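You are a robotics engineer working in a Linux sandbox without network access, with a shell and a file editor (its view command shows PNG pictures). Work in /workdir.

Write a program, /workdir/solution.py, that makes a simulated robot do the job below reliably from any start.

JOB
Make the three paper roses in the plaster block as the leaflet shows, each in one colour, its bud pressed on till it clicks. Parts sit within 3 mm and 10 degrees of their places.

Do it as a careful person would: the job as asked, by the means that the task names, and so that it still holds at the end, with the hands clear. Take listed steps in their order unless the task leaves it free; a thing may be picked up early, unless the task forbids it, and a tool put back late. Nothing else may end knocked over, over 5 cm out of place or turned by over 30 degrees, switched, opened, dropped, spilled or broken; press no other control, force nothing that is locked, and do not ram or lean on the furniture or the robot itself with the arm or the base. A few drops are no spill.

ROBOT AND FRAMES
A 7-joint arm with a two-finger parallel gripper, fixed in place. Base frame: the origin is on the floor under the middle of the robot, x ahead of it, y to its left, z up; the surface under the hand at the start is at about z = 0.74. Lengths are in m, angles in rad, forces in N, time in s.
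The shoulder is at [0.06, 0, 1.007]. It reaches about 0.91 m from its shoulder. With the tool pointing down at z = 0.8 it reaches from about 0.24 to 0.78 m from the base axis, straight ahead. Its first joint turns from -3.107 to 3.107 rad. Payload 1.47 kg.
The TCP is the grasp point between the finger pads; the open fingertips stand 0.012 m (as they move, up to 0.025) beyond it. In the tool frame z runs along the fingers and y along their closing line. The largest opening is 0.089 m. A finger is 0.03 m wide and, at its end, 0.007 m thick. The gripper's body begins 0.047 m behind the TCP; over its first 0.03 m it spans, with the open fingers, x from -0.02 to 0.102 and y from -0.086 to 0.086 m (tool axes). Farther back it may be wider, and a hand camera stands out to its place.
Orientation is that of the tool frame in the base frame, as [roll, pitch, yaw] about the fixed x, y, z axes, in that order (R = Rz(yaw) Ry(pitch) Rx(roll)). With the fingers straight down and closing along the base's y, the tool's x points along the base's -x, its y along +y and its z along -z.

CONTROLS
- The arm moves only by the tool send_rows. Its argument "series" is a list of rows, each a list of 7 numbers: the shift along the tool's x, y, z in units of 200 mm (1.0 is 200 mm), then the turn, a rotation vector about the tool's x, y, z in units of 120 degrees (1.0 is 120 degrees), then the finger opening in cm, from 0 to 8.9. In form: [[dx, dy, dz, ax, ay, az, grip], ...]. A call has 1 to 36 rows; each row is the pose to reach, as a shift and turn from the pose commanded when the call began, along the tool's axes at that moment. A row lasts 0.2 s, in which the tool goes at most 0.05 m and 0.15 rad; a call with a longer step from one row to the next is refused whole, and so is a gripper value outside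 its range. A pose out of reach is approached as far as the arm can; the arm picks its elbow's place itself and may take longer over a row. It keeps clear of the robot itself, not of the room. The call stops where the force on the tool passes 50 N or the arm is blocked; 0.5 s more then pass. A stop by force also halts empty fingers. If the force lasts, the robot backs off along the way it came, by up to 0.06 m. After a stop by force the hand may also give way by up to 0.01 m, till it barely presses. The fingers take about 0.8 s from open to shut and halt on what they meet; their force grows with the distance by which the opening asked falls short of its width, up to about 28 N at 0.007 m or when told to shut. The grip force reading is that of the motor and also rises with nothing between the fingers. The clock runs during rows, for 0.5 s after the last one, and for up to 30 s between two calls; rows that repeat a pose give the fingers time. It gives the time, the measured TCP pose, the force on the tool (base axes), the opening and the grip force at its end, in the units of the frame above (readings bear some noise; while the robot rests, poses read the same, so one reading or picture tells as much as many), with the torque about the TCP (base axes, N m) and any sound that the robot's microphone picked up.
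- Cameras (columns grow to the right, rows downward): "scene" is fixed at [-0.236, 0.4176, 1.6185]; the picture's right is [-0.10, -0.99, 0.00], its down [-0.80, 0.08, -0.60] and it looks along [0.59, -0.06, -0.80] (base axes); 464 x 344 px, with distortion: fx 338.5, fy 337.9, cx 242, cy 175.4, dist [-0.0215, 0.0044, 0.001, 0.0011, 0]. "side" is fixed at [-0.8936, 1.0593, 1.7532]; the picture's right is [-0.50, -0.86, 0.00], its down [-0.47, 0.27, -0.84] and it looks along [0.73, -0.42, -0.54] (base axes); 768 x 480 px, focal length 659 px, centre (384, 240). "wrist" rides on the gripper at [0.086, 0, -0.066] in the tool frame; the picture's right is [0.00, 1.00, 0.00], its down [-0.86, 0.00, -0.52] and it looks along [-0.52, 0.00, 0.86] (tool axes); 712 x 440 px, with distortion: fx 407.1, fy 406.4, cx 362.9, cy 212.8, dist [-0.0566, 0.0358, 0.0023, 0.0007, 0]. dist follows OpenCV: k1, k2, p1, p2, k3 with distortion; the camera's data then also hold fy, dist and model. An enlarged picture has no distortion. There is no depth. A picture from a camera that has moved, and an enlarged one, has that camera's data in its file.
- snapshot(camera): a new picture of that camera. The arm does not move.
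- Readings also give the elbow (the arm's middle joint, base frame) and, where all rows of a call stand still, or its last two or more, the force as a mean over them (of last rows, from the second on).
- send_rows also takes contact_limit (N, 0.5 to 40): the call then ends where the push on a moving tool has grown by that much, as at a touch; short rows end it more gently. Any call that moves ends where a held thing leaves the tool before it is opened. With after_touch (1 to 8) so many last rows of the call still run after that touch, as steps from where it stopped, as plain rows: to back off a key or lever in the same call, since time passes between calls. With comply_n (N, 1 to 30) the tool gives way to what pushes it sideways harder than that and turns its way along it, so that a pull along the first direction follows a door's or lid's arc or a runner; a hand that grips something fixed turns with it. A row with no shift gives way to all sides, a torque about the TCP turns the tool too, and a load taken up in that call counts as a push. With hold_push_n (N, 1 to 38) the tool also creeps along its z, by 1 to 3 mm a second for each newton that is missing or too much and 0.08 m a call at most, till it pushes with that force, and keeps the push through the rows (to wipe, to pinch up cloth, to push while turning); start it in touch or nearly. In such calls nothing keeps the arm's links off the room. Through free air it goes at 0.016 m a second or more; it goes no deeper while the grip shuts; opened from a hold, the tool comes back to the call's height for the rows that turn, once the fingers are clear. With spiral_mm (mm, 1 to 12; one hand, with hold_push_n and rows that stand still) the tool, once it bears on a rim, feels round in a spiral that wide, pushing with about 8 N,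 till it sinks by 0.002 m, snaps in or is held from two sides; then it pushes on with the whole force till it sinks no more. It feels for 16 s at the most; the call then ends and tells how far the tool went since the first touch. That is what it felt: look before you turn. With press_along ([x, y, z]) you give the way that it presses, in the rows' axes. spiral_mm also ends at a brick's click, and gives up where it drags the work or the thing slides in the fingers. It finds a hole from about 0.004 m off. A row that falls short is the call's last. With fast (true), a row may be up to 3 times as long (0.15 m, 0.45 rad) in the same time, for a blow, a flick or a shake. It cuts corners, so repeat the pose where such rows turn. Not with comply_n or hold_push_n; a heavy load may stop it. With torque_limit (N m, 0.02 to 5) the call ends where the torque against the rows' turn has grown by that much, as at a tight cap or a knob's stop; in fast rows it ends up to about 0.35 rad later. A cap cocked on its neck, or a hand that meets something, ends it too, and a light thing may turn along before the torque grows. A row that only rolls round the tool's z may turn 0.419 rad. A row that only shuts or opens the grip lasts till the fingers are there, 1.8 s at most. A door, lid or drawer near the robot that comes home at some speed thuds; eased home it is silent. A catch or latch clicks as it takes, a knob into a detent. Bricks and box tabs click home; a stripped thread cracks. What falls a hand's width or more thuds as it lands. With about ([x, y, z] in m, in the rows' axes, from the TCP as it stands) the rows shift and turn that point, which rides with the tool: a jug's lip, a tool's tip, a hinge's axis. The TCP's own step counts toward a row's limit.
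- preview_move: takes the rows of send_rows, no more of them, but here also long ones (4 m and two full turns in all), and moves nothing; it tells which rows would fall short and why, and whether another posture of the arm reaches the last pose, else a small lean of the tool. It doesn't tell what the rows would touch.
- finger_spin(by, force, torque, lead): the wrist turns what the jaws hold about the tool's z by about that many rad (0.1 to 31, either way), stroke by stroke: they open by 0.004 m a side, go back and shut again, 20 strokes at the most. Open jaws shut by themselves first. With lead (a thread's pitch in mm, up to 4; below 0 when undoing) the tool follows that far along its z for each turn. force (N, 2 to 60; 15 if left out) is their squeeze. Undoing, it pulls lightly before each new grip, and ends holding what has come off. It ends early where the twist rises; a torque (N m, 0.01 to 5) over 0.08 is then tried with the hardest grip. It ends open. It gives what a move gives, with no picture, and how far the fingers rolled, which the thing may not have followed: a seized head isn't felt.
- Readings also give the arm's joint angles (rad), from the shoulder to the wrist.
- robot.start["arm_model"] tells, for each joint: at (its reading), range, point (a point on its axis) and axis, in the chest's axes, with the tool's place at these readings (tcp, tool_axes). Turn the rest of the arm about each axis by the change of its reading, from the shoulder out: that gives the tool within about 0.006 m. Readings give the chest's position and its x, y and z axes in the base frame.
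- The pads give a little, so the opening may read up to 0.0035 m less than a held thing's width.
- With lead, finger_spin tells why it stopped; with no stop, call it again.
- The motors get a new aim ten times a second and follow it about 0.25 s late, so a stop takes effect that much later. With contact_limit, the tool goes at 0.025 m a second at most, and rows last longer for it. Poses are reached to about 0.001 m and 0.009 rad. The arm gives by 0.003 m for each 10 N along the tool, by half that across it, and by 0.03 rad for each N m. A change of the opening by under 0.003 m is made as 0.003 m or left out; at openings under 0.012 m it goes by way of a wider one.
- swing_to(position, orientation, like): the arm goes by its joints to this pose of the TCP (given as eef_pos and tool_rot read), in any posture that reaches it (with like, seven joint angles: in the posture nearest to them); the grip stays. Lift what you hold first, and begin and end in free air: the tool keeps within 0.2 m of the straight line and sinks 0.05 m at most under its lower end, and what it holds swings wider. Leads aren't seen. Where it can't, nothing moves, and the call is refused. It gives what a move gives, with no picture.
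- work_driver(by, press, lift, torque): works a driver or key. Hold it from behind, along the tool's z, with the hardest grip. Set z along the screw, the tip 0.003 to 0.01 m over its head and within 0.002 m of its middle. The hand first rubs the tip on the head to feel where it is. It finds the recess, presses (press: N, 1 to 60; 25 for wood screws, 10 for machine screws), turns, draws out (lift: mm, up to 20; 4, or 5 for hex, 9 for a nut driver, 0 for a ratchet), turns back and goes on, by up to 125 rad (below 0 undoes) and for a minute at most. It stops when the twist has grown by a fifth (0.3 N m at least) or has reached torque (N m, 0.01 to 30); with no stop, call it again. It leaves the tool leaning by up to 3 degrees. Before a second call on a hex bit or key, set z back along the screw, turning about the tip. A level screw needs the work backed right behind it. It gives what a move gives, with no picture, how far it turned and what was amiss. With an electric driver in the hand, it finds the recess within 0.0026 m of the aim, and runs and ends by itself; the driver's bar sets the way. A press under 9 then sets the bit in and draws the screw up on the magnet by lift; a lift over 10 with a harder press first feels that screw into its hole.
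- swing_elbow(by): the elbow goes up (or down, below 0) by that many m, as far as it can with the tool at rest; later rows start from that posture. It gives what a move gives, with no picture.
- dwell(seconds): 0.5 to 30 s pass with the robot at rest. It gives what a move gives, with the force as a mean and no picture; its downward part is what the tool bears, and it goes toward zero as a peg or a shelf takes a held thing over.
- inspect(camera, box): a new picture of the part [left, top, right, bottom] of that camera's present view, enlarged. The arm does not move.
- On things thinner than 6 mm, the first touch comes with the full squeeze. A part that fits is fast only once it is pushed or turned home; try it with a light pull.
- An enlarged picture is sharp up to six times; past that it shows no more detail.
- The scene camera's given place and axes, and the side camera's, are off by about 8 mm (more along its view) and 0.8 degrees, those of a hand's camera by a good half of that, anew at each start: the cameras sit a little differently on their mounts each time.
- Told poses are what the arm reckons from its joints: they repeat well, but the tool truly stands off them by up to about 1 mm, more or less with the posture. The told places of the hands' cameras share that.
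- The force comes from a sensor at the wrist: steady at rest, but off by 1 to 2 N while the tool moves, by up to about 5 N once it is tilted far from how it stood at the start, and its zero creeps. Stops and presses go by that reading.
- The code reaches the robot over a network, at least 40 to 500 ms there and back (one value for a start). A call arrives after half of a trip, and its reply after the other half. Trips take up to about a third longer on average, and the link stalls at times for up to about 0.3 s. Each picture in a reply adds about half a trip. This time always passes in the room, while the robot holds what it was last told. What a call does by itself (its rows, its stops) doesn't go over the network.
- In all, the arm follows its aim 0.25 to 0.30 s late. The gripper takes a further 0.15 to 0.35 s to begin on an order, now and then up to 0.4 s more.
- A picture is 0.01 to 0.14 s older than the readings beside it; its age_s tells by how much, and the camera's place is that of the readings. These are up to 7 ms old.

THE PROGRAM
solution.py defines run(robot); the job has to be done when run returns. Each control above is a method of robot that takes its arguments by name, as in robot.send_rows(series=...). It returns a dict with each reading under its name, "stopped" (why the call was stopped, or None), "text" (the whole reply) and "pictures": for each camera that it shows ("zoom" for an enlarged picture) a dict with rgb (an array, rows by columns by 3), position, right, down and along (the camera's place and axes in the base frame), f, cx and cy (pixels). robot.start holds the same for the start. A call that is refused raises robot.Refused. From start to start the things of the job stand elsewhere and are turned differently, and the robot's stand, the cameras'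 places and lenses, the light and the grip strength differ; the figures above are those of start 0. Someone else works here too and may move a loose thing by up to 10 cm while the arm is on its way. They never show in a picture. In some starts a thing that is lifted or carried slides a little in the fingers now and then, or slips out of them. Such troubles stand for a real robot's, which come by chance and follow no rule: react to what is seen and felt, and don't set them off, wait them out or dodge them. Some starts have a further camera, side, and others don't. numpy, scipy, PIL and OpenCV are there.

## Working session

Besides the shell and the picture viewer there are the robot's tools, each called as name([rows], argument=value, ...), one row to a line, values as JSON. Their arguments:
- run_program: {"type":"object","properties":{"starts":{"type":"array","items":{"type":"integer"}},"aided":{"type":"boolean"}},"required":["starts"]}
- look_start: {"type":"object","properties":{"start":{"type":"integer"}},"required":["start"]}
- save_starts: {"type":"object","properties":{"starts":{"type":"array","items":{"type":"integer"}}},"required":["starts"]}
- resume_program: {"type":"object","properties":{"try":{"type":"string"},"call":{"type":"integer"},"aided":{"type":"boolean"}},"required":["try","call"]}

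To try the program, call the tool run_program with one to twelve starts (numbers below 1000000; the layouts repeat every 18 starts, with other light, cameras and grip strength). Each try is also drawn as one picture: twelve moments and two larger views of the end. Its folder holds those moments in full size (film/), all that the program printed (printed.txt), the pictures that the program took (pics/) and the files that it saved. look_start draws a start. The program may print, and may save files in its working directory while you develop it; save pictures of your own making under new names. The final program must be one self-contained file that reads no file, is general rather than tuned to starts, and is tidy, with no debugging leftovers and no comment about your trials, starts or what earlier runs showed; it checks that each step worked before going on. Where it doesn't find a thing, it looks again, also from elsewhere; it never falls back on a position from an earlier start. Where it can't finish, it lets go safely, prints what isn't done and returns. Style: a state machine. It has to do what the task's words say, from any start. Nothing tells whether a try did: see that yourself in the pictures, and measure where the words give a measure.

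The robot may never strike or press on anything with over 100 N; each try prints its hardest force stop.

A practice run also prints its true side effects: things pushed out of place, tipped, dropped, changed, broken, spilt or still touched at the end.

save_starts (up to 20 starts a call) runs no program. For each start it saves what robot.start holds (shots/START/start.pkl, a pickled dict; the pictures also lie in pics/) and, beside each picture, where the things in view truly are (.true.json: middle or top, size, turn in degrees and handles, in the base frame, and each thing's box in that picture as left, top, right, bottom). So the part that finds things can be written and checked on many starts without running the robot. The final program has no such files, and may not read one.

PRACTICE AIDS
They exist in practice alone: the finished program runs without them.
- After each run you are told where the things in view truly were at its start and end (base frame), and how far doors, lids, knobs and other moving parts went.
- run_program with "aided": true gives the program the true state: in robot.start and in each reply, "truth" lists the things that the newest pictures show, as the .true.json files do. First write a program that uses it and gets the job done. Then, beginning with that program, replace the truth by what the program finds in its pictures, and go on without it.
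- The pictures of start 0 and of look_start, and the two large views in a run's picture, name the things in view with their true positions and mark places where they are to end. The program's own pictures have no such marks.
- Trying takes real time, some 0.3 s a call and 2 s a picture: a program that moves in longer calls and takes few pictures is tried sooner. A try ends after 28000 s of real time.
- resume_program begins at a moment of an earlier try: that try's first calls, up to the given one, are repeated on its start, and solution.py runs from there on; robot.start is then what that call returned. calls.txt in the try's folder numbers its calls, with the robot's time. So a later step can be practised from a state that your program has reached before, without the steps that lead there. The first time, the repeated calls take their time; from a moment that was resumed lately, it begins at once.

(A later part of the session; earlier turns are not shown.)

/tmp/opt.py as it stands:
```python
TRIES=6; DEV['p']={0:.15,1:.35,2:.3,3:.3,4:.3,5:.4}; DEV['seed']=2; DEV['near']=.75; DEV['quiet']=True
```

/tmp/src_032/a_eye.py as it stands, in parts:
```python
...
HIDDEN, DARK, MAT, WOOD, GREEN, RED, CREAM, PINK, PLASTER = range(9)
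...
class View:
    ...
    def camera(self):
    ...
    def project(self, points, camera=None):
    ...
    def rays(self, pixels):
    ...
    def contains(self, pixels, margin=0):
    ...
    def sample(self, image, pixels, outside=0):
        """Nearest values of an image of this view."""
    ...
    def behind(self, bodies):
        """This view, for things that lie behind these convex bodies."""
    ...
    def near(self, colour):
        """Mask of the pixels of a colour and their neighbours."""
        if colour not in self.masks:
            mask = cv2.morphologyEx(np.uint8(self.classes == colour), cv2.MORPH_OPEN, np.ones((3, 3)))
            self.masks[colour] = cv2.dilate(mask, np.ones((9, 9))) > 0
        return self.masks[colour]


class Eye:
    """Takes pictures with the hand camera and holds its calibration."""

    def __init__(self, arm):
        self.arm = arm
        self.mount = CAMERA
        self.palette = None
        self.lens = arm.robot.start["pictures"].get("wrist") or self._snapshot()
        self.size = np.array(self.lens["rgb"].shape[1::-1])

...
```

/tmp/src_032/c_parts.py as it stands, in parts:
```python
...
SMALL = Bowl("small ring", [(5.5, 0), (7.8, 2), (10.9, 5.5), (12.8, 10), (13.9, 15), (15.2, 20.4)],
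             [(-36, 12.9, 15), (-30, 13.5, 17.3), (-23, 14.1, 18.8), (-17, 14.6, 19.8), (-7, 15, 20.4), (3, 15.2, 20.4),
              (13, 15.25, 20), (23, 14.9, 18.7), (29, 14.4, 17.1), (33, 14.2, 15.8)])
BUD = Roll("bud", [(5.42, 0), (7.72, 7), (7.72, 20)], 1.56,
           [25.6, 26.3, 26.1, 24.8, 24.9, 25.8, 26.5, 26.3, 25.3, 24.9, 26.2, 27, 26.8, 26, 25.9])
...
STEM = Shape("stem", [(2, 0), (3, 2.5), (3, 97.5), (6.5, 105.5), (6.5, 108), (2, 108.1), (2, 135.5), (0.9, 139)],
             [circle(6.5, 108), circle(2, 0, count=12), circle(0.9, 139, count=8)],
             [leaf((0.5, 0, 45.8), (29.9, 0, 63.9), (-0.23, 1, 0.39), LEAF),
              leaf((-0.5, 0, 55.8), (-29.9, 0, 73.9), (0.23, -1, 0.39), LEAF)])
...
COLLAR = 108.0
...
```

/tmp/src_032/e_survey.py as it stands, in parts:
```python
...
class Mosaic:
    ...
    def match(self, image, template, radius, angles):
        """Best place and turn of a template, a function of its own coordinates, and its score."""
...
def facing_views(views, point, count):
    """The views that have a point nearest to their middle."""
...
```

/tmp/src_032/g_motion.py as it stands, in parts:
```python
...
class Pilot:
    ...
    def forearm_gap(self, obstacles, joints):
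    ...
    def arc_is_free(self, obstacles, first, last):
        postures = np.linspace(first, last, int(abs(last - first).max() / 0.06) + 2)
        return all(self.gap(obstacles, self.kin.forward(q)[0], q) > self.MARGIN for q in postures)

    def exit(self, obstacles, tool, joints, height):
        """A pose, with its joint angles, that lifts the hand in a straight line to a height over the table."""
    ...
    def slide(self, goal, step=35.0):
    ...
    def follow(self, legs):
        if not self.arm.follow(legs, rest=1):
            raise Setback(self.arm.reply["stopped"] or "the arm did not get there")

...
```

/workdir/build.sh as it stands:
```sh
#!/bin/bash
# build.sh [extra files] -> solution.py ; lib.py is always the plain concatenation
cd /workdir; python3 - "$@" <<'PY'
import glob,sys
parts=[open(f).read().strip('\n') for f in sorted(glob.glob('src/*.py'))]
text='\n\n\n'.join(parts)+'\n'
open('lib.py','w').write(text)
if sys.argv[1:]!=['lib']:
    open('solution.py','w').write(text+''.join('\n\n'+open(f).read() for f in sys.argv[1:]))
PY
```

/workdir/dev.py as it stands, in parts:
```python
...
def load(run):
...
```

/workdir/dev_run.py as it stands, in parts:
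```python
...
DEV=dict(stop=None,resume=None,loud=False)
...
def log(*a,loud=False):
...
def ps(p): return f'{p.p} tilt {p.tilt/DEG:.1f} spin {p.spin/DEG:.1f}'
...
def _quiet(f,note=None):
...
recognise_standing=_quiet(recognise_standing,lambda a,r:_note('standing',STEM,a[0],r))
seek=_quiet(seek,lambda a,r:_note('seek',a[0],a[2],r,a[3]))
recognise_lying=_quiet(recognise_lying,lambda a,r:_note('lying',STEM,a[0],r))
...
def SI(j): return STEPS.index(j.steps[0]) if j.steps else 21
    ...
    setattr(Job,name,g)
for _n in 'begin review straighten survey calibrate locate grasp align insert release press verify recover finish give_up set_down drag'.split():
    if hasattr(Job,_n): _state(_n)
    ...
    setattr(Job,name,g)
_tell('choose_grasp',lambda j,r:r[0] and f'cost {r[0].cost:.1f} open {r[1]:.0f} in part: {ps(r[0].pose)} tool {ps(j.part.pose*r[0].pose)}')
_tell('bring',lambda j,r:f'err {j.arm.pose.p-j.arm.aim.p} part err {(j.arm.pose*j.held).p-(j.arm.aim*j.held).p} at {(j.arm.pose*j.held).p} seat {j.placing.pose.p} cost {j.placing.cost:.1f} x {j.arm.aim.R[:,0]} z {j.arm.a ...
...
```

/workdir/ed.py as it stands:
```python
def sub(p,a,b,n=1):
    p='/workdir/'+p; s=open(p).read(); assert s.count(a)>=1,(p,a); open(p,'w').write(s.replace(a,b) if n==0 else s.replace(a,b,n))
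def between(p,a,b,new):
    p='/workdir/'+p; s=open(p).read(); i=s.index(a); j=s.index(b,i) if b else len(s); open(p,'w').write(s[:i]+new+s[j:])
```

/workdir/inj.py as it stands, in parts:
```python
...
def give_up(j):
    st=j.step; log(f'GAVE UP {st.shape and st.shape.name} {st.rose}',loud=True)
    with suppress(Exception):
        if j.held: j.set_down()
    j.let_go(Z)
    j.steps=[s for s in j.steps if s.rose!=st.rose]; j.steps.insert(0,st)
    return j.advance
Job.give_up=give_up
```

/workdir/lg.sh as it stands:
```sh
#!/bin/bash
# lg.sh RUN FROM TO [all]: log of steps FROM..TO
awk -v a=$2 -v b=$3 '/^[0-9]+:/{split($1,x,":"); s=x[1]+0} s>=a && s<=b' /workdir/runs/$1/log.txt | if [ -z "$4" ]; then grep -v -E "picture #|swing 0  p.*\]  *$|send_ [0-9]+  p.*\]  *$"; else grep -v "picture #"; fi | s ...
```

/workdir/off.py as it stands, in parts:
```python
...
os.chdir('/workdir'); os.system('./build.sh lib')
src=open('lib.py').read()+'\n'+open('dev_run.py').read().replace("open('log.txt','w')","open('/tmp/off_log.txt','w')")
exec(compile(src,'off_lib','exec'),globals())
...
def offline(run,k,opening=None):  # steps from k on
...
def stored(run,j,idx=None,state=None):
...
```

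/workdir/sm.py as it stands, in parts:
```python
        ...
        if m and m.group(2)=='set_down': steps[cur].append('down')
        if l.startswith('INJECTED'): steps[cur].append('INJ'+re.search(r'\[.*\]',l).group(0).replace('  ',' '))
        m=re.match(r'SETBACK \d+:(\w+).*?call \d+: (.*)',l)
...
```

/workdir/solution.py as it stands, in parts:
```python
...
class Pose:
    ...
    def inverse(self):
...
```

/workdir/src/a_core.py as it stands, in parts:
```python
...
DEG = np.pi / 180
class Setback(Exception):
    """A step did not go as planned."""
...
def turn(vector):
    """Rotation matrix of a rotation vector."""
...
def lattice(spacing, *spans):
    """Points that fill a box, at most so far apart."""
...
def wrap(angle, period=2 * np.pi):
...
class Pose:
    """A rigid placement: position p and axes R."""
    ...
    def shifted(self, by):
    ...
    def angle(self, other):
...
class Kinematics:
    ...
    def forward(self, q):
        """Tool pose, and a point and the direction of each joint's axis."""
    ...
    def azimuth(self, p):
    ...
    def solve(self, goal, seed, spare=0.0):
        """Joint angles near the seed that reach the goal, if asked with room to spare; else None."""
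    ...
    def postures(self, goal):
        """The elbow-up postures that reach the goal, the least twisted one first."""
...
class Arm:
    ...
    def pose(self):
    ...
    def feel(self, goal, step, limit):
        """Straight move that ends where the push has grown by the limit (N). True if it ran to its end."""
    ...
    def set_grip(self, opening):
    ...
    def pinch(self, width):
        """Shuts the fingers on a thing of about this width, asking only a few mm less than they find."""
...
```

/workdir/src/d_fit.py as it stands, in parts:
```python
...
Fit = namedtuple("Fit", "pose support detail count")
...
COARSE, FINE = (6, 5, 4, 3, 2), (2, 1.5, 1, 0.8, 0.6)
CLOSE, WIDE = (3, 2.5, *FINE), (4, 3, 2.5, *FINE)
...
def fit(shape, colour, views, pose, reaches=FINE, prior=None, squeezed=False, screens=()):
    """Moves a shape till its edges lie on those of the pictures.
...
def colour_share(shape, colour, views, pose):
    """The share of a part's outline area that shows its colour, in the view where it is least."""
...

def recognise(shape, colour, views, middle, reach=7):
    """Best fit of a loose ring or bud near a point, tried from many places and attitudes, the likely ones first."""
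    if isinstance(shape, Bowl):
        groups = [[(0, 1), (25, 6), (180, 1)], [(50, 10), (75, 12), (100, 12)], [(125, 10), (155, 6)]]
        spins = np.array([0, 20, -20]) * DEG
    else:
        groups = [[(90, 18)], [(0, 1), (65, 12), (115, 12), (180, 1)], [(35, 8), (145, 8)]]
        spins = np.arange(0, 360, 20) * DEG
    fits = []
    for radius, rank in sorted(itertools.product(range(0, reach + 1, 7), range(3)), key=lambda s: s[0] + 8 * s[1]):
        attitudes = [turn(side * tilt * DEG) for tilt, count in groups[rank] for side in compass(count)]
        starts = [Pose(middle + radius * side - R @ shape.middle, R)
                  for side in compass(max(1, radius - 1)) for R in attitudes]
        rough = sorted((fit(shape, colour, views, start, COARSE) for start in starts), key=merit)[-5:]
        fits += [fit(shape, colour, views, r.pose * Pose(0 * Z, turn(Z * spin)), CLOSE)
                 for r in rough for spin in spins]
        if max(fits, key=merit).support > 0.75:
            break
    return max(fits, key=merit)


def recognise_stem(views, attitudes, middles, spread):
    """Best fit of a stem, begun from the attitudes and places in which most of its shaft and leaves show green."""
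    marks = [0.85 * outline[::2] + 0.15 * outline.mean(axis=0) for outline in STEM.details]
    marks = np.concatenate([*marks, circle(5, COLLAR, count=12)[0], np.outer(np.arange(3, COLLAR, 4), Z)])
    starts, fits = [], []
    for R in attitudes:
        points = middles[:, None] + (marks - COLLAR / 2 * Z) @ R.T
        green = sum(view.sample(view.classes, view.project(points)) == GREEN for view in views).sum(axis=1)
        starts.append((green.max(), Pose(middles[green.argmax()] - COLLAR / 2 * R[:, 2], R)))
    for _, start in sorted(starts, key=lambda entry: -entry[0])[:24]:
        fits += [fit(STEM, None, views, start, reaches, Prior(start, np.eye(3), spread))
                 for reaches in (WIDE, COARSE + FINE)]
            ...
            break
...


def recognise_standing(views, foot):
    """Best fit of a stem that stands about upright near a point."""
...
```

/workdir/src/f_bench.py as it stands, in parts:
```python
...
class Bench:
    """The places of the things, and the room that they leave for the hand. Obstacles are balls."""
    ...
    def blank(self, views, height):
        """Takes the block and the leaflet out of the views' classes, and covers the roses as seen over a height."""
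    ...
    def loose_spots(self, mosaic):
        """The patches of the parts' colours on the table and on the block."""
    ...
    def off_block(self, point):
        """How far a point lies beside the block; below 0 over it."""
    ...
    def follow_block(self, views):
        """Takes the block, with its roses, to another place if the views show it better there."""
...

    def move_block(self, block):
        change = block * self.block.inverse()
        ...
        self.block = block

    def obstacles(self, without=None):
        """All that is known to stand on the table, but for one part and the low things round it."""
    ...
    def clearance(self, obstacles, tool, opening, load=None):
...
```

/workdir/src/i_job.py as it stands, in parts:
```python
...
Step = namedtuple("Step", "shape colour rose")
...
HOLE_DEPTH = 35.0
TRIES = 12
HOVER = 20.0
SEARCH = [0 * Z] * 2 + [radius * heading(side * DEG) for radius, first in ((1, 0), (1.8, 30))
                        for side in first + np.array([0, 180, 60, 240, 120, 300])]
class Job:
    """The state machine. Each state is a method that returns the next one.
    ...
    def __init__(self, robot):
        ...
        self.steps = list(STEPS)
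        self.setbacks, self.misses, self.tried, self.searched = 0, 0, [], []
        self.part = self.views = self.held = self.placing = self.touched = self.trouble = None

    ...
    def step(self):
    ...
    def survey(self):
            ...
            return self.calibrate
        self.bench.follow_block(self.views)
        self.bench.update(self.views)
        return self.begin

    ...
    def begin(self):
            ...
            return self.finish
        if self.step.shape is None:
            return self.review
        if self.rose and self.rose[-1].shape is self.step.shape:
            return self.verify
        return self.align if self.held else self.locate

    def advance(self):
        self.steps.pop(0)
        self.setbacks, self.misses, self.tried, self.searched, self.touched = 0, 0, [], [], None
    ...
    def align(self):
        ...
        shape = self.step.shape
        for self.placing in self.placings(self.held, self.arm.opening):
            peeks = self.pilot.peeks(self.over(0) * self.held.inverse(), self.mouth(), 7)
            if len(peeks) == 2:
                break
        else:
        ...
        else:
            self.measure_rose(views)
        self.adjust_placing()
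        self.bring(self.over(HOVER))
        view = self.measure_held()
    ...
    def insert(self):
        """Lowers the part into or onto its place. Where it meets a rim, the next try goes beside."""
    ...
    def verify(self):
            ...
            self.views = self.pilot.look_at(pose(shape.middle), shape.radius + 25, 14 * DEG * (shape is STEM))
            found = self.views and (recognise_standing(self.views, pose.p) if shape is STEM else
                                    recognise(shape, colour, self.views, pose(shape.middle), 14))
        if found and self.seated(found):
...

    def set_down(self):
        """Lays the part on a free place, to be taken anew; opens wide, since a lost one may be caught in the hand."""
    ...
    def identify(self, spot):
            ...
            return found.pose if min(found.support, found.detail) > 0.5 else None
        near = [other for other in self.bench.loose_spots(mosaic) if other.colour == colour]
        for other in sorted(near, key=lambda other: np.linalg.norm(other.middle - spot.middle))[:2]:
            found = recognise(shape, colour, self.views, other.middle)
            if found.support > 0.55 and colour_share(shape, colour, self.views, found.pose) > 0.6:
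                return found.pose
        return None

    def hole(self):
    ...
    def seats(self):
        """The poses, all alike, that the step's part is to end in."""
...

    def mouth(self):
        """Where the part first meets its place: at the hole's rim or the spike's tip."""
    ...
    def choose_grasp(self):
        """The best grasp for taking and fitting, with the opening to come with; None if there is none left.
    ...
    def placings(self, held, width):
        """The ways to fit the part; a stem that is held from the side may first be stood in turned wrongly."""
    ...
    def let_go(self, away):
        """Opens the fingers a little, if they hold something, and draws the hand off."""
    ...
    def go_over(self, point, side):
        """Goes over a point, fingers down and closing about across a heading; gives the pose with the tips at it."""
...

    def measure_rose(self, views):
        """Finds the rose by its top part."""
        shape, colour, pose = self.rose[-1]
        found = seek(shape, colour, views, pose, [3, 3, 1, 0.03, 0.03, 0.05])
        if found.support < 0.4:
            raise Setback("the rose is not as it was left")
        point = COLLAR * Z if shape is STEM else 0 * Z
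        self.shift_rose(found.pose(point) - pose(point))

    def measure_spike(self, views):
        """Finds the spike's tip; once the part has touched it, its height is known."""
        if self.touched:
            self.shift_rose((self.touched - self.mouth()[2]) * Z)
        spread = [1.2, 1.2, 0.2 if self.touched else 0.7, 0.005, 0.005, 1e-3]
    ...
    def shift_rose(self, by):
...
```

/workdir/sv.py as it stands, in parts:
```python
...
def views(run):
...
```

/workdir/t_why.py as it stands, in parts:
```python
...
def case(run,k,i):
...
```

```bash
cd /workdir && python3 - <<'EOF'
from ed import *
between('src/d_fit.py','def recognise(shape','def recognise_stem','''def likeness(shape, colour, views, R, middles):
    """For each place of a part's middle, how well the views show its colour within and edges along its outline."""
    def mean(image, points):
        return view.sample(image, view.project(middles[:, None] + (points - shape.middle) @ R.T), 0.5).mean(axis=1)

    score = 0
    for view in views:
        points = shape.edges(shape.middle + (view.camera.p - middles.mean(axis=0)) @ R)[0][::3]
        area, edges = view.evidence(colour)
        score += mean(edges, points) + mean(area, 0.85 * points[::2] + 0.15 * shape.middle)
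    return score


def recognise(shape, colour, views, middles):
    """Best fit of a loose ring or bud that has its middle among these points; the likely attitudes come first."""
    pixels = [view.project(middles) for view in views]
    shown = np.array([view.sample(view.near(colour), at) for view, at in zip(views, pixels)])
    hidden = np.array([view.sample(view.classes, at) == HIDDEN for view, at in zip(views, pixels)])
    middles = middles[np.all(shown | hidden, axis=0) & np.any(shown, axis=0)]
    if isinstance(shape, Bowl):
        groups = [(0, 1), (20, 6), (180, 1)], [(40, 12), (60, 14), (80, 16), (100, 16), (120, 14), (140, 12), (160, 6)]
        turns, spins = (0, 20, 40), (0, 20, -20)
    else:
        groups = [(90, 18)], [(0, 1), (30, 8), (60, 14), (120, 14), (150, 8), (180, 1)]
        turns, spins = (0,), range(0, 360, 20)
    fits = [Fit(Pose(0 * Z), 0, 0, 0)]
    for group in groups if len(middles) else ():
        starts = []
        for R in (turn(side * tilt * DEG) @ turn(Z * spin * DEG)
                  for tilt, count in group for side in compass(count) for spin in turns):
            score = likeness(shape, colour, views, R, middles)
            starts.append((score.max(), Pose(middles[score.argmax()] - R @ shape.middle, R)))
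        rough = [fit(shape, colour, views, start, COARSE[1:]) for _, start in sorted(starts, key=lambda s: -s[0])[:60]]
        fits += [fit(shape, colour, views, r.pose * Pose(0 * Z, turn(Z * spin * DEG)), CLOSE)
                 for r in sorted(rough, key=merit)[-5:] for spin in spins]
        if max(fits, key=merit).support > 0.75:
            break
    return max(fits, key=merit)


''')
sub('src/a_eye.py','''        return self.masks[colour]
''','''        return self.masks[colour]

    def evidence(self, colour):
        """Maps of where a colour is and of how near its edges are, from 0 to 1; a half where nothing is seen."""
        if (colour, "evidence") not in self.masks:
            shades = np.uint8(100 * np.log(self.smooth / 25 + 1))
            edges = (cv2.Canny(shades, 15, 30, L2gradient=True) > 0) & self.near(colour)
            gap = cv2.distanceTransform(np.uint8(~edges), cv2.DIST_L2, 3) * 250 / self.f
            self.masks[colour, "evidence"] = np.where(self.classes == HIDDEN, 0.5,
                                                      [self.classes == colour, np.exp(-gap ** 2 / 6)])
        return self.masks[colour, "evidence"]
''')
sub('src/i_job.py','''        near = [other for other in self.bench.loose_spots(mosaic) if other.colour == colour]
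        for other in sorted(near, key=lambda other: np.linalg.norm(other.middle - spot.middle))[:2]:
            found = recognise(shape, colour, self.views, other.middle)
            if found.support > 0.55 and colour_share(shape, colour, self.views, found.pose) > 0.6:
                return found.pose
        return None
''','''        height = 110 if self.bench.off_block(spot.middle) < 40 else 32
        middles = [*spot.middle[:2], table] + lattice(4, (-32, 32), (-32, 32), (4, height))
        found = recognise(shape, colour, self.views, middles)
        return found.pose if found.support > 0.55 and colour_share(shape, colour, self.views, found.pose) > 0.6 else None
''')
sub('src/i_job.py','''            found = self.views and (recognise_standing(self.views, pose.p) if shape is STEM else
                                    recognise(shape, colour, self.views, pose(shape.middle), 14))''','''            around = pose(shape.middle) + lattice(4, (-32, 32), (-32, 32), (-12, 36))
            found = self.views and (recognise_standing(self.views, pose.p) if shape is STEM else
                                    recognise(shape, colour, self.views, around))''')
EOF
cat > t_rec.py <<'EOF'
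import sys,glob,time,re
from off import *
def cases(pats):
  for pat in pats:
    for f in sorted(glob.glob(f'runs/{pat}*/log.txt')):
        run=f.split('/')[1]; seen={}
        for l in open(f):
            m=re.match(r'^(\d+):(\w+) ',l)
            if m: k,state=int(m[1]),m[2]
            m=re.match(r'\s+recognise .*? #\[(\d+), (\d+)\] sup (\S+) det (\S+) n \d+ \[(.*?)\] tilt (\S+)',l)
            if m:
                key=(int(m[1]),int(m[2])); e=(float(m[3]),np.array(m[5].split(),float),float(m[6]),k,state)
                if key not in seen or e[0]>seen[key][0]: seen[key]=e
        for key,e in seen.items(): yield run,key,e
if __name__=='__main__':
  part,of=int(sys.argv[1]),int(sys.argv[2]); n=0; T=[]; last=None
  for run,key,(sup,p,tilt,k,state) in cases(sys.argv[3:]):
    n+=1
    if n%of!=part: continue
    if last!=(run,k): j=offline(run,k); last=run,k
    V=stored(run,j,idx=key); sh,co,_=j.step; t=time.process_time()
    if state=='locate':
        C=[v.camera.p for v in V]; D=[v.rays(v.size/2) for v in V]
        A=sum(np.eye(3)-np.outer(d,d) for d in D); c=np.linalg.solve(A,sum((np.eye(3)-np.outer(d,d))@q for d,q in zip(D,C)))
        j.bench.blank(V,c[2]); 
        height = 110 if j.bench.off_block(c) < 40 else 32
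        r=recognise(sh,co,V,[*c[:2],j.bench.table]+lattice(4,(-32,32),(-32,32),(4,height)))
    else: r=recognise(sh,co,V,j.seats()[0](sh.middle)+lattice(4,(-32,32),(-32,32),(-12,36)))
    T.append(time.process_time()-t)
    if (r.support>.55)!=(sup>.55) or (max(sup,r.support)>.45 and abs(r.support-sup)>.08): print(run,key,k,state,sh.name,'old %.2f tilt %.0f'%(sup,tilt),p,'new %.2f tilt %.0f'%(r.support,r.pose.tilt/DEG),r.pose.p,'t %.1f'%T[-1],flush=True)
  print(len(T),np.median(T),np.max(T))
EOF
export OMP_NUM_THREADS=1; ./build.sh lib; (timeout 560 python3 t_rec.py 0 4 032 > /tmp/r0.txt 2>&1 &  sleep 3; timeout 560 python3 t_rec.py 1 4 032 > /tmp/r1.txt 2>&1; wait); cat /tmp/r0.txt /tmp/r1.txt
```

```text
032_start31 (470, 471) 10 verify medium ring old 0.43 tilt 106 [479.34   1.44 879.84] new 0.95 tilt 8 [463.43  29.6  878.24] t 1.3
032_start32 (331, 332) 7 locate large ring old 0.34 tilt 104 [407.47 -48.21 796.19] new 0.75 tilt 85 [404.87 -58.4  815.04] t 5.7
032_start32 (404, 405) 7 locate large ring old 0.36 tilt 83 [408.63 -55.77 805.83] new 0.77 tilt 85 [405.19 -58.32 815.46] t 6.7
032_start34 (247, 248) 8 verify large ring old 0.86 tilt 53 [441.81 176.71 876.75] new 0.75 tilt 53 [441.79 176.75 876.65] t 1.0
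72 0.9506801799999991 9.823504448999998
032_start31 (516, 517) 10 verify medium ring old 0.45 tilt 96 [454.59  -1.57 871.3 ] new 0.95 tilt 8 [463.35  29.74 878.23] t 1.1
032_start32 (447, 448) 15 verify bud old 0.52 tilt 153 [510.57 -55.1  905.6 ] new 0.43 tilt 93 [503.84 -35.88 906.05] t 4.4
032_start36 (244, 245) 9 verify medium ring old 0.44 tilt 94 [358.65 381.36 895.64] new 0.89 tilt 51 [364.18 381.25 884.24] t 5.9
032_start39 (231, 232) 8 locate large ring old 0.43 tilt 148 [492.86 344.56 802.15] new 0.83 tilt 65 [494.49 339.75 809.52] t 10.5
73 1.0757156220000041 10.477164891000001
```

```bash
cd /workdir && ./lg.sh 032_start35 7 7 all | grep -v swing | sed -n '/7:align/,$p' | head -42 | cut -c1-190
```

```text
7:align large ring 1 call 793 t 1242 real 2042
7:align large ring 1 call 793 t 1242 real 2042
 794 send_ 5 p [495.4 420.8 964.5] w 53.9/14 F [-0.8 0.3 1. ] 
SETBACK 7:align large ring call 796: the held thing left the tool; the commanded pose is now the measured one
SETBACK 7:align large ring call 796: the held thing left the tool; the commanded pose is now the measured one
7:recover large ring 1 call 796 t 1247 real 2051
 797 send_ 2 p [509.3 222. 967.9] w 48.0/0 F [-0.7 0.2 0.6] 
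7:set_down large ring 1 call 797 t 1248 real 2052
 799 send_ 6 p [ 483.5 -207.8 820.5] w 48.0/0 F [-0.8 0.4 0.8] 
 800 send_ 21 {'contact_limit': 2.5} p [ 482.9 -208.3 778. ] w 48.0/0 F [-1.1 0.1 1. ] 
 801 send_ 6 p [ 483.1 -208.2 828.4] w 48.0/0 F [-1.1 0. 0.5] 
 802 send_ 2 p [ 483.1 -208.2 828.4] w 88.0/0 F [-1.2 0.1 0.7] 
7:survey large ring 1 call 802 t 1262 real 2066
 803 send_ 2 p [ 483.2 -208.5 843. ] w 88.0/0 F [-1. 0.2 1.1] 
 806 send_ 2 p [ 68.5 -564.8 1103.1] w 88.0/0 F [-0.7 0.3 0.6] 
 808 send_ 5 p [ 195.5 -548.2 1103.1] w 88.0/0 F [-0.6 0.2 1.3] 
 810 send_ 5 p [ 315.9 -504.3 1102.8] w 88.0/0 F [-0.8 0.4 1.1] 
 812 send_ 5 p [ 422.5 -433.9 1103.5] w 88.0/0 F [-0.8 0.2 1. ] 
 814 send_ 5 p [ 510.4 -341.3 1102.8] w 88.0/0 F [-0.6 0.5 1. ] 
 816 send_ 5 p [ 576. -231. 1103.3] w 88.0/0 F [-0.8 0. 0.9] 
 818 send_ 5 p [ 615. -109.6 1102.9] w 88.0/0 F [-0.8 0.5 1. ] 
 820 send_ 5 p [ 625.1 18.4 1103.2] w 88.0/0 F [-0.7 0.8 1. ] 
 822 send_ 5 p [ 606.4 145. 1102.8] w 88.0/0 F [-0.6 0.5 0.8] 
 824 send_ 5 p [ 559.9 264.2 1102.8] w 88.0/0 F [-0.5 0.4 0.9] 
 826 send_ 5 p [ 488. 369.7 1102.3] w 88.0/0 F [-1.2 0.1 0.9] 
 828 send_ 5 p [ 393.5 456.3 1102.6] w 88.0/0 F [-0.6 0.6 0.9] 
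 830 send_ 5 p [ 282.6 519.6 1102.8] w 88.0/0 F [-0.7 0.5 0.8] 
 832 send_ 5 p [ 160.6 556.3 1102.9] w 88.0/0 F [-0.8 0.6 1.5] 
 834 send_ 5 p [ 32.8 564. 1103.1] w 88.0/0 F [-0.5 0.4 0.8] 
 fit block #[310, 309, 311, 308] sup 0.72 det 0.55 n 542 [496.82 92.11 789. ] tilt 0.0 spin -148.2 moved [ 0.01 -0.31 0.07] 0.0deg
 fit block #[310, 309, 311, 308] sup 0.72 det 0.55 n 542 [496.82 92.11 789. ] tilt 0.0 spin -148.2 moved [-3.18 0.11 0.07] 0.2deg
 spots [(4, 526, 327, 30, 'S'), (5, 600, -252, 19, ''), (5, 374, 400, 12, ''), (5, 380, -222, 7, ''), (6, 514, 200, 26, ''), (6, 276, -254, 18, ''), (6, 334, -8, 14, ''), (6, 586, 518, 8, ''
7:locate large ring 1 call 835 t 1293 real 2129
 840 send_ 5 p [537.9 278.6 910.3] w 88.0/0 F [-0.4 0.1 0.4] 
 recognise large ring #[317, 318] sup 0.94 det 0.95 n 272 [514.17 199.71 740.73] tilt 0.2 spin -33.3 
7:grasp large ring 1 call 841 t 1306 real 2146
 choose_grasp (0.7s) cost 1.0 open 69 in part: [-3.52 2.03 33.15] tilt 165.0 spin -30.0 tool [512.25 203.33 773.88] tilt 164.9 spin -62.1
 842 send_ 2 p [537.8 278.7 910.5] w 69.1/0 F [-0.2 0. 0.4] 
 843 send_ 3 p [537.9 278.2 953.9] w 69.1/0 F [-0.6 0.1 0.8] 
 847 send_ 5 p [506.9 213.9 817.6] w 69.1/0 F [-0.3 0.5 0.1] 
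 fit large ring #[319] sup 0.89 det 0.92 n 153 [513.97 199.78 740.29] tilt 0.2 spin -33.4 moved [-0.19 0.11 -0.45] 0.3deg
 849 send_ 3 p [509.5 209.4 797.7] w 69.1/0 F [-0.3 0.6 1. ] 
```

```bash
cd /workdir && ./lg.sh 032_start30 0 0 all | sed -n '/INJECTED/,$p' | head -22 | cut -c1-190; ./lg.sh 032_start33 15 16 all | grep -B14 -m1 SETBACK | cut -c1-190
```

```text
INJECTED 0 stem at [ 6 8 21] from mouth
 74 send_ 4 p [444.8 462.4 948. ] w 4.0/26 F [-0.2 0.1 2.9] 
 bring (0.0s) err [0.08 0.1 1.57] part err [0.57 0.46 1.58] at [446.91 462.33 810.84] seat [446.34 461.87 754.26] cost 0.0 x [-0.98 0.22 -0. ] z [ 0. -0. -1.]
 held stem #[28] sup 0.77 det 0.57 n 256 [446.26 464.55 794.98] tilt 1.1 spin -102.7 moved [ -1.14 1.25 -15.87] 0.9deg
 measure_held (0.8s) held [ 0.2 1.88 153.03] axis [-0. -0.01 -1. ]
0:insert stem 0 call 75 t 114 real 211
 76 send_ 4 p [446.7 461.9 947.7] w 4.0/25 F [-0.8 0.1 4.4] 
 77 send_ 5 p [446.6 462. 947.7] w 4.0/25 F [-0.6 0.1 4.4] 
 bring (0.0s) err [ 0.09 -0.25 2.4 ] part err [0.35 0.06 2.4 ] at [446.69 461.93 794.66] seat [446.34 461.87 754.26] cost 0.0 x [-0.98 0.22 -0. ] z [-0. -0.01 -1. ]
 78 send_ 9 {'contact_limit': 3} p [447.3 462.6 947.8] w 4.0/26 F [-0.4 0. 0.6] STOP 5 
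 79 send_ 5 p [446.5 462. 967.4] w 4.0/25 F [-0.4 -0.1 -0.3] 
0:align stem 0 call 79 t 121 real 221
0:align stem 0 call 79 t 121 real 221
 80 send_ 3 p [469.1 426.1 975.5] w 4.0/25 F [-0.5 -0.3 -0.3] 
 82 send_ 3 p [482. 484.8 974.4] w 4.0/25 F [-0.4 -0.2 -0.1] 
 fit block #[29, 30] sup 0.97 det 0.90 n 136 [428.47 383.91 789.28] tilt 0.0 spin -102.9 moved [0.01 0.02 0.02] 0.0deg
 84 send_ 6 p [446.5 462.1 964.7] w 4.0/25 F [-0.4 0.1 -0.1] 
 bring (0.0s) err [-0. -0.18 2.38] part err [ 0.1 -0.61 2.39] at [446.43 461.29 811.66] seat [446.33 461.89 754.28] cost 0.0 x [-0.98 0.22 -0. ] z [-0. -0.01 -1. ]
 held stem #[31] sup 0.87 det 0.86 n 265 [446.72 462.3 807.34] tilt 1.3 spin -103.1 moved [ 1.82 0.13 -4.35] 1.5deg
 measure_held (0.0s) held [ 0.03 2.97 157.34] axis [-0.02 -0.02 -1. ]
0:insert stem 0 call 85 t 126 real 230
 86 send_ 5 p [442.6 463.2 951.6] w 4.0/25 F [-0.3 0. -0.2] 
 926 send_ 3 {'contact_limit': 36} p [276.5 415.2 936.9] w 0.0/23 F [ 0. -0.4 3.1] 
 927 send_ 3 {'contact_limit': 36} p [276.4 415.4 936.8] w 0.0/22 F [ 0.1 -0.6 5.8] 
 928 send_ 3 {'contact_limit': 36} p [276.2 415.5 936.7] w 0.0/23 F [ 0.3 -0.6 8.4] 
 929 send_ 3 {'contact_limit': 36} p [276.4 415.4 936.6] w 0.0/23 F [ 0.5 -0.5 10.1] 
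 930 send_ 3 {'contact_limit': 36} p [276.8 415.4 936. ] w 0.0/23 F [ 0. -0.4 12.1] 
 931 send_ 4 {'contact_limit': 36} p [276. 415. 934.7] w 0.0/23 F [ 0.4 -0.5 13. ] ['heard: snap']
 932 send_ 17 p [275.8 413.9 977. ] w 0.0/22 F [-0.1 -0.3 -0.3] 
16:locate bud 1 call 932 t 1329 real 2197
 933 swing 0 p [ 27.3 482.7 903.5] w 0.0/23 F [-0.3 -0.2 -0.7] q [ 1.59 -0.09 0.08 2.57 0.41 0.13 -0.47] want [ 1.67 -0.09 -0. 2.58 0.37 0.12 -0.44] [ 26.81 482.68 903.67]
 935 send_ 5 p [-80.7 462.4 903.3] w 0.0/23 F [ 0. 0.1 -0.4] 
 recognise bud #[291, 292] sup 0.80 det 0.62 n 168 [-33.09 529.36 755.15] tilt 89.9 spin -19.7 
16:grasp bud 1 call 936 t 1333 real 2207
 choose_grasp (0.8s) cost 0.0 open 28 in part: [20.04 -3. 28. ] tilt 90.0 spin -8.5 tool [-57.72 542.56 775.49] tilt 179.9 spin -28.2
 937 send_ 2 p [-80.6 462.5 903.2] w 28.1/0 F [-0.3 0.3 -0.5] 
SETBACK 16:grasp bud call 937: there is no free way
```

```bash
cd /workdir && cat > /tmp/t4.py <<'EOF'
import sys; sys.path.insert(0,'/workdir')
from t_why import *
j=case('032_start33',16,291); b=j.bench; P=j.pilot; kin=P.kin
g,o=j.choose_grasp(); tool=j.part.pose*g.pose; goal=tool.shifted(-45*tool.axis)
start=j.views[1].tool; q=kin.solve(start,[1.59,-0.09,0.08,2.57,0.41,0.13,-0.47]); print('q',q,ps(goal))
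j.arm.reply=dict(j.arm.reply,grip_width=o/1000); j.arm.reply['joint angles']=q; j.arm.aim=start
obs=b.obstacles(j.part)
print('postures',kin.postures(goal),[P.gap(obs,goal,x) for x in kin.postures(goal)],'here',P.gap(obs,start,q),P.forearm_gap(obs,q))
for h in (90,190,260,330,420):
    out=P.exit(obs,start,q,h); print(h,out and (out[0].p,out[1]))
    for x in kin.postures(goal):
        over=P.exit(obs,goal,x,h); print('   ',over and (over[0].p,over[1],P.gap(obs,*over),P.forearm_gap(obs,over[1])))
print([ (s.middle,s.radius) for s in b.spots])
EOF
python3 /tmp/t4.py; ./lg.sh 032_start33 16 18 all | grep -E "^[0-9]+:|SETB|REFUS" | head -20 | cut -c1-200
```

```text
q [ 1.69 -0.1   0.16  2.59 -0.27  0.12  0.35] [-57.62 542.5  820.49] tilt 179.9 spin -28.2
postures [array([ 1.78,  0.46,  0.  ,  1.87,  0.  ,  0.81, -0.87])] [np.float64(45.0)] here 34.07217995071943 34.07217995071943
90 (array([-80.7, 462.4, 903.3]), array([ 1.69, -0.1 ,  0.16,  2.59, -0.27,  0.12,  0.35]))
    (array([-57.62, 542.5 , 855.33]), array([ 1.78,  0.4 , -0.  ,  1.85,  0.  ,  0.89, -0.87]), np.float64(45.0), np.float64(48.35416818351433))
190 (array([-80.7 , 462.4 , 959.46]), array([ 1.72, -0.23,  0.15,  2.53, -0.1 ,  0.3 ,  0.21]))
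    (array([-57.62, 542.5 , 955.33]), array([ 1.78,  0.29, -0.  ,  1.7 ,  0.  ,  1.14, -0.87]), np.float64(45.0), np.float64(48.41737403040949))
260 (array([ -80.7 ,  462.4 , 1029.46]), array([ 1.73, -0.33,  0.14,  2.41, -0.03,  0.53,  0.15]))
    (array([ -57.62,  542.5 , 1025.33]), array([ 1.78,  0.27, -0.  ,  1.54,  0.  ,  1.34, -0.87]), np.float64(45.0), np.float64(49.98334160616753))
330 (array([ -80.7 ,  462.4 , 1099.46]), array([ 1.73, -0.38,  0.14,  2.24, -0.01,  0.74,  0.13]))
    (array([ -57.62,  542.5 , 1095.33]), array([ 1.78,  0.29, -0.  ,  1.3 ,  0.  ,  1.55, -0.87]), np.float64(45.0), np.float64(48.568989462295065))
420 (array([ -80.7 ,  462.4 , 1189.46]), array([ 1.72, -0.36,  0.14,  1.97, -0.01,  0.99,  0.11]))
    (array([ -57.62,  542.5 , 1185.33]), array([ 1.78,  0.49, -0.  ,  0.73,  0.  ,  1.92, -0.87]), np.float64(45.0), np.float64(51.237923437811276))
[(array([ 616.  , -232.  ,  758.16]), 11.199999809265137), (array([598.  , 226.  , 758.16]), 26.362796783447266), (array([578.  ,   6.  , 758.16]), 13.18139934539795), (array([502.  ,  44.  , 758.16]), 8.393799781799316), (array([438.  , 368.  , 801.75]), 12.0)]
16:locate bud 1 call 932 t 1329 real 2197
16:grasp bud 1 call 936 t 1333 real 2207
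SETBACK 16:grasp bud call 937: there is no free way
16:recover bud 1 call 937 t 1337 real 2213
16:survey bud 1 call 938 t 1339 real 2215
SETBACK 16:survey bud call 938: there is no free way
16:recover bud 1 call 938 t 1339 real 2215
16:survey bud 1 call 939 t 1341 real 2217
SETBACK 16:survey bud call 939: there is no free way
16:recover bud 1 call 939 t 1341 real 2217
16:survey bud 1 call 940 t 1343 real 2219
SETBACK 16:survey bud call 940: there is no free way
16:recover bud 1 call 940 t 1343 real 2219
16:survey bud 1 call 941 t 1345 real 2223
SETBACK 16:survey bud call 941: there is no free way
16:recover bud 1 call 941 t 1345 real 2223
16:survey bud 1 call 942 t 1347 real 2224
SETBACK 16:survey bud call 942: there is no free way
16:recover bud 1 call 942 t 1347 real 2224
16:survey bud 1 call 943 t 1348 real 2227
```

```bash
cd /workdir && python3 - <<'EOF'
from ed import *
sub('src/g_motion.py','''        return all(self.gap(obstacles, self.kin.forward(q)[0], q) > self.MARGIN for q in postures)
''','''        margin = min(self.MARGIN, self.forearm_gap(obstacles, first) - 3, self.forearm_gap(obstacles, last) - 3)
        return all(self.bench.clearance(obstacles, self.kin.forward(q)[0], self.arm.opening, self.load) > self.MARGIN
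                   and self.forearm_gap(obstacles, q) > margin for q in postures)
''')
EOF
ls runs/032_start30; cat > t_end.py <<'EOF'
"""last seen true spins of the fitted parts"""
import pickle,glob,sys,numpy as np
for f in sorted(glob.glob(f'runs/{sys.argv[1]}*/store.pkl')):
    V=pickle.load(open(f,'rb'))['views']; ck=pickle.load(open(f.replace('store','ck'),'rb'))['ck']
    T=[v['truth'] for v in V if v['truth']]
    print(f,len(T), T and T[-1][:1]); break
EOF
python3 t_end.py 032; tail -5 runs/032_start30/printed.txt | cut -c1-300
```

```text
calls.txt
ck.pkl
film
film.png
log.txt
pics
printed.txt
solution.py
store.pkl
runs/032_start30/store.pkl 0 []
GAVE UP calyx 1
GAVE UP calyx 2
GAVE UP bud 0
The three roses are made.
END left 0 calls 1379 pictures 471 t 2068 real 3299 cpu 373
```

```bash
cd /workdir && python3 - <<'EOF'
import glob,re,numpy as np
A=[]
for f in sorted(glob.glob('runs/03[02]*/log.txt')):
    for l in open(f):
        m=re.match(r'^(\d+):(\w+) ',l)
        if m: k,state=int(m[1]),m[2]
        m=re.match(r'\s+seek (.*?) #(\[.*?\]) sup (\S+) det (\S+) .* tilt (\S+) spin (\S+) moved \[(.*?)\] (\S+)deg',l)
        if m and m[1]!='spike' and state in('align','review'):
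            A.append((float(m[3]),float(m[8])))
            if float(m[8])>4.5 or float(m[3])<.6: print(f[5:-8],k,state,m[1],m[2],'sup',m[3],'tilt',m[5],'ang',m[8],m[7])
A=np.array(A); print(len(A),np.percentile(A,[1,5,50,95,99],axis=0))
EOF
```

```text
032_start34 7 align calyx [164, 165] sup 0.84 tilt 0.4 ang 4.6  0.01  0.3  -0.22
032_start34 8 align calyx [230, 231] sup 0.86 tilt 0.5 ang 5.3 -0.23 -0.7  -0.35
032_start35 3 align stem [237, 238] sup 0.64 tilt 1.8 ang 6.6 -2.31  0.05  0.59
032_start35 7 align calyx [321, 322] sup 0.82 tilt 0.2 ang 7.9 -1.21 -0.53 -0.71
032_start36 16 align small ring [464, 465] sup 0.80 tilt 1.3 ang 6.3  0.56  2.61 -0.29
032_start39 7 align calyx [165, 166] sup 0.78 tilt 0.1 ang 9.0 -0.86  1.13 -0.13
393 [[0.6392 0.1   ]
 [0.67   0.2   ]
 [0.86   0.4   ]
 [0.9    2.04  ]
 [0.91   5.38  ]]
```

```bash
cd /workdir && cat > t_spin.py <<'EOF'
import sys,glob,time,re
from off import *
for f in sorted(glob.glob(f'runs/{sys.argv[1]}*/log.txt')):
    run=f.split('/')[1]; ck=pickle.load(open(f'runs/{run}/ck.pkl','rb'))['ck']; out=[]
    for k in sorted(ck):
        if k==0 or k>17: continue
        j=offline(run,k); V=stored(run,j,state=f'{k}:survey')[:15]
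        if len(V)<15: continue
        b=j.bench; heads=[p.pose(p.shape.skin) for r in b.roses for p in r[1:]]; res=[]
        for v in V: v.behind(heads)
        for r in b.roses:
            if not r: continue
            pose=r[0].pose; t=time.time()
            views=[v for v in V if v.contains(v.project(pose(STEM.middle)),40)]
            found=recognise_stem(views,[pose.R@turn(Z*s*DEG) for s in range(-90,91,10)],pose([COLLAR/2*Z]),[1,1,1,.02,.02,.5])
            res.append('%+3.0f(%.2f)'%(wrap(found.pose.spin-pose.spin)/DEG,found.detail))
        out.append(f'{k}: '+' '.join(res))
    print(run,len(views),'%.1fs'%(time.time()-t),' | '.join(out),flush=True)
EOF
time python3 t_spin.py 032
```

```text
032_start30 3 0.3s 3:  +0(0.83)  -0(0.87)  +0(0.87) | 4:  +0(0.77)  +0(0.65)  +0(0.86) | 5:  +0(0.85)  -2(0.63)  +0(0.86) | 12:  +0(0.88)  -1(0.60)  +0(0.86) | 15:  +1(0.82)  -1(0.60)  +0(0.86)
032_start31 3 0.3s 2:  +0(0.82)  +0(0.82) | 5:  +1(0.85)  +0(0.81)  +1(0.83) | 6:  +0(0.83)  +0(0.80)  +1(0.81) | 7:  +0(0.78)  -0(0.81)  +1(0.84) | 9:  -0(0.83)  -0(0.82)  +0(0.82) | 10:  +1(0.73)  -1(0.70)  +1(0.82)
032_start32 4 0.5s 2:  +0(0.88)  +0(0.85) | 3:  +0(0.85)  +0(0.88) | 4:  +1(0.76)  +0(0.88) | 7:  +1(0.82)  -0(0.85) | 15:  +2(0.84)  -1(0.85)
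032_start33 3 1.7s 5:  -1(0.84)  +0(0.84)  +0(0.77) | 7:  -1(0.76)  -0(0.86) +40(0.63)
032_start34 4 0.5s 6:  +2(0.79) -16(0.84)  +1(0.79) | 7:  +2(0.85)  +1(0.88)  -5(0.85) | 8:  +2(0.84)  +1(0.85)  -6(0.86) | 10:  +2(0.83)  +1(0.86)  -6(0.86) | 11:  +2(0.84)  +1(0.85)  -7(0.84)
032_start35 3 0.3s 1:  +0(0.86) | 2:  +0(0.87)  +0(0.85) | 3:  +6(0.50)  +0(0.86) | 6: +10(0.71)  -7(0.84) | 7: +10(0.64)  -6(0.87) | 12: +11(0.72)  -7(0.84)
032_start36 2 0.2s 7:  +0(0.86)  +0(0.84)  +0(0.82) | 8:  +0(0.84)  -1(0.84)  +0(0.81) | 9:  +1(0.63)  -0(0.85)  -0(0.80) | 13:  +1(0.62)  +0(0.85)  -1(0.79) | 16:  +2(0.61)  +2(0.76)  -1(0.78)
032_start37 3 0.4s 3:  +2(0.88)  +0(0.86)  +0(0.84) | 5:  +2(0.83)  +1(0.63)  +0(0.84) | 9:  +2(0.63)  +0(0.82)  +0(0.85) | 10:  +2(0.86)  +1(0.83)  +0(0.85) | 12:  +2(0.80)  +0(0.83)  +0(0.85) | 16:  +2(0.82)  +0(0.82)  +0(0.84)
032_start38 4 0.4s 1:  +0(0.83) | 2:  +0(0.83)  +0(0.81) | 5:  +0(0.72)  -0(0.84)  -3(0.78) | 8:  +1(0.81)  -0(0.85)  -4(0.81) | 15:  +1(0.69)  -0(0.85)  -5(0.83) | 16:  +2(0.78)  +0(0.80)  -4(0.77)
032_start39 3 0.3s 3:  -0(0.86)  -0(0.89)  +0(0.85) | 7:  -0(0.85)  -0(0.84)  +0(0.83) | 8:  +0(0.82)  +0(0.76)  -3(0.73) | 16:  -0(0.83)  +0(0.77) -14(0.81)
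real	1m21.122s
user	1m20.641s
sys	0m0.603s
```

```bash
cd /workdir && python3 - <<'EOF'
from ed import *
sub('src/f_bench.py','''    def move_block(self, block):''','''    def follow_stems(self, views):
        """Turns the fitted stems in the map as far as their leaves show them to be turned."""
        heads = [part.pose(part.shape.skin) for rose in self.roses for part in rose[1:]]
        for rose in filter(None, self.roses):
            pose = rose[0].pose
            found = recognise_stem([view.behind(heads) for view in facing_views(views, pose(STEM.middle), 3)],
                                   [pose.R @ turn(Z * spin * DEG) for spin in range(-90, 91, 10)],
                                   pose([COLLAR / 2 * Z]), [1, 1, 1, 0.02, 0.02, 0.5])
            if found.detail > 0.55:
                rose[0] = rose[0]._replace(pose=Pose(pose.p, turn(Z * found.pose.spin)))

    def move_block(self, block):''')
sub('src/i_job.py','''        self.bench.follow_block(self.views)
''','''        self.bench.follow_block(self.views)
        self.bench.follow_stems(self.views)
''')
sub('src/i_job.py','''        if self.step.shape is None:
            return self.review
        if self.rose and self.rose[-1].shape is self.step.shape:
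            return self.verify
        return self.align if self.held else self.locate
''','''        if self.rose and self.rose[-1].shape is self.step.shape:
            return self.verify
        if self.needs_twist():
            return self.twist
        return self.locate if self.step.shape else self.review
''')
sub('src/i_job.py','''            if len(peeks) == 2:
                break''','''            if len(peeks) == 2 and not self.needs_twist():
                break''')
sub('src/i_job.py','''        else:
            self.measure_rose(views)
''','''        elif not self.measure_rose(views):
            return self.go_back
''')
between('src/i_job.py','    def measure_rose','    def measure_spike','''    def measure_rose(self, views):
        """Finds the rose by its top part. False if that has to be seen to first."""
        shape, colour, pose = self.rose[-1]
        found = seek(shape, colour, views, pose, [3, 3, 1, 0.03, 0.03, 0.1])
        if self.repairs < REPAIRS and (found.support < 0.5 or found.pose.angle(pose) > 7 * DEG):
            return False
        if found.support < 0.4:
            raise Setback("the rose is not as it was left")
        point = COLLAR * Z if shape is STEM else 0 * Z
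        self.shift_rose(found.pose(point) - pose(point))
        return True

''')
sub('src/i_job.py','''    def set_down(self):''','''    def twist(self):
        """Turns back a rose that has been knocked round, by the tip of its spike or by its bud."""
        arm, (shape, _, pose), angle = self.arm, self.rose[-1], self.twist_angle()
        width, point = (15, pose(BUD.height * Z)) if shape is BUD else (4, self.rose[0].pose(STEM.height * Z))
        self.repairs += 1
        arm.set_grip(width + 9)
        top = self.go_over(point, arm.kin.azimuth(point) - angle / 2)
        arm.feel(top.shifted(-8 * Z), 1.5, 3)
        arm.pinch(width)
        self.pilot.slide(Pose(arm.aim.p, turn(Z * angle) @ arm.aim.R))
        self.let_go(Z)
        return self.survey

    def go_back(self):
        """Lays the part down and takes up the step of the rose's top part again, which has been knocked."""
        shape, colour, _ = self.rose[-1]
        self.repairs += 1
        self.set_down()
        self.steps.insert(0, Step(shape, colour, self.step.rose))
        return self.survey

    def set_down(self):''')
sub('src/i_job.py','''    def mouth(self):''','''    def twist_angle(self):
        return wrap(self.bench.block.spin - self.rose[0].pose.spin)

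    def needs_twist(self):
        """Whether the rose stands turned and can be turned back; the small ring keeps the fingers from the spike."""
        return (bool(self.rose) and self.rose[-1].shape is not SMALL and self.repairs < REPAIRS
                and abs(self.twist_angle()) > 6 * DEG)

    def mouth(self):''')
sub('src/i_job.py','TRIES = 12\n','TRIES = 12\nREPAIRS = 8\n')
sub('src/i_job.py','''        self.setbacks, self.misses, self.tried, self.searched = 0, 0, [], []
''','''        self.setbacks, self.repairs, self.misses, self.tried, self.searched = 0, 0, 0, [], []
''')
sub('src/g_motion.py','''            raise Setback(self.arm.reply["stopped"] or "the arm did not get there")''','''            raise Setback(self.arm.reply["stopped"] or "the arm did not get there")''')
sub('dev_run.py',"set_down drag'","set_down drag twist go_back'")
sub('dev_run.py',"seek=_quiet(","Bench.follow_stems=_quiet(Bench.follow_stems,lambda a,r:log('   stems turned',[round(wrap(x[0].pose.spin-a[0].block.spin)/DEG) for x in a[0].roses if x]))\nseek=_quiet(")
sub('sm.py',"        if l.startswith('INJECTED')","        if m and m.group(2) in('twist','go_back','straighten'): steps[cur].append(m.group(2).upper())\n        if 'choose_grasp' in l and 'makeshift' in l: steps[cur].append('mk')\n        if l.startswith('INJECTED')")
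sub('dev_run.py',"f'cost {r[0].cost:.1f} open","f'{\"\" if r[0].family else \"makeshift \"}cost {r[0].cost:.1f} open")
EOF
grep -n "Slip" src/*.py
```

```text
src/a_core.py:28:class Slip(Setback):
src/i_job.py:355:        if isinstance(self.trouble, Slip) or not arm.pinches or self.setbacks % 3 == 0:
src/i_job.py:509:            raise Slip("the part has slipped out")
src/i_job.py:519:            raise Slip("the part is not in the fingers as it should be")
```

```bash
cd /workdir && python3 - <<'EOF'
from ed import *
sub('src/i_job.py','''        for self.placing in self.placings(self.held, self.arm.opening):
            peeks = self.pilot.peeks(self.over(0) * self.held.inverse(), self.mouth(), 7)
            if len(peeks) == 2 and not self.needs_twist():
''','''        for self.placing in [] if self.needs_twist() else self.placings(self.held, self.arm.opening):
            peeks = self.pilot.peeks(self.over(0) * self.held.inverse(), self.mouth(), 7)
            if len(peeks) == 2:
''')
open('inj.py','a').write('''
# injected knocks: DEV['spin'] = chance of a turned stem / a turned ring
_adv=Job.advance; _seats=Job.seats; _off={}; _knocked=set()
def seats(j):
    k=SI(j)
    if k not in _off: _off[k]=_rng.choice([-1,1])*_rng.uniform(11,28)*DEG if _rng is not None and 3<=k<15 and _rng.random()<DEV.get('spin',0) else 0
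    return [Pose(s.p,turn(Z*_off.get(k,0))@s.R) for s in _seats(j)]
def advance(j):
    k=SI(j)
    if _off.get(k) and j.rose:
        log(f'KNOCKED ring {k} {_off[k]/DEG:.0f}'); p=j.rose[-1]; j.rose[-1]=p._replace(pose=Pose(p.pose.p,turn(-Z*_off[k])@p.pose.R)); _off[k]=0
    elif k<18 and j.rose and k not in _knocked and j.step.shape is not SMALL and j.step.shape is j.rose[-1].shape and _rng.random()<DEV.get('spin',0):
        _knocked.add(k); a=_rng.choice([-1,1])*_rng.uniform(12,40)*DEG; log(f'KNOCKED stem {k} {a/DEG:.0f}')
        j.twist_angle=lambda:a; j.repairs-=1
        try: j.twist()
        finally: del j.twist_angle
        _adv(j); return j.survey
    return _adv(j)
Job.seats=seats; Job.advance=advance
''')
sub('sm.py',"        if l.startswith('INJECTED')","        if l.startswith('KNOCKED'): steps[cur].append(l.strip().replace('KNOCKED ','KN-'))\n        if l.startswith('INJECTED')")
sub('inj.py',"    j.steps=[s for s in j.steps if s.rose!=st.rose]; j.steps.insert(0,st)\n    return j.advance","    j.steps=[s for s in j.steps if s.rose!=st.rose]; j.steps.insert(0,st)\n    return lambda:_adv(j)")
EOF
echo "TRIES=6; REPAIRS=20; DEV['p']={0:.1,1:.35,2:.25,3:.25,4:.25,5:.4}; DEV['seed']=3; DEV['near']=.85; DEV['spin']=.07; DEV['quiet']=True" > /tmp/opt.py; ./build.sh dev_run.py inj.py /tmp/opt.py; python3 -m pyflakes solution.py 2>/dev/null | head; python3 -c "import solution"
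```

```text
(no output)
```

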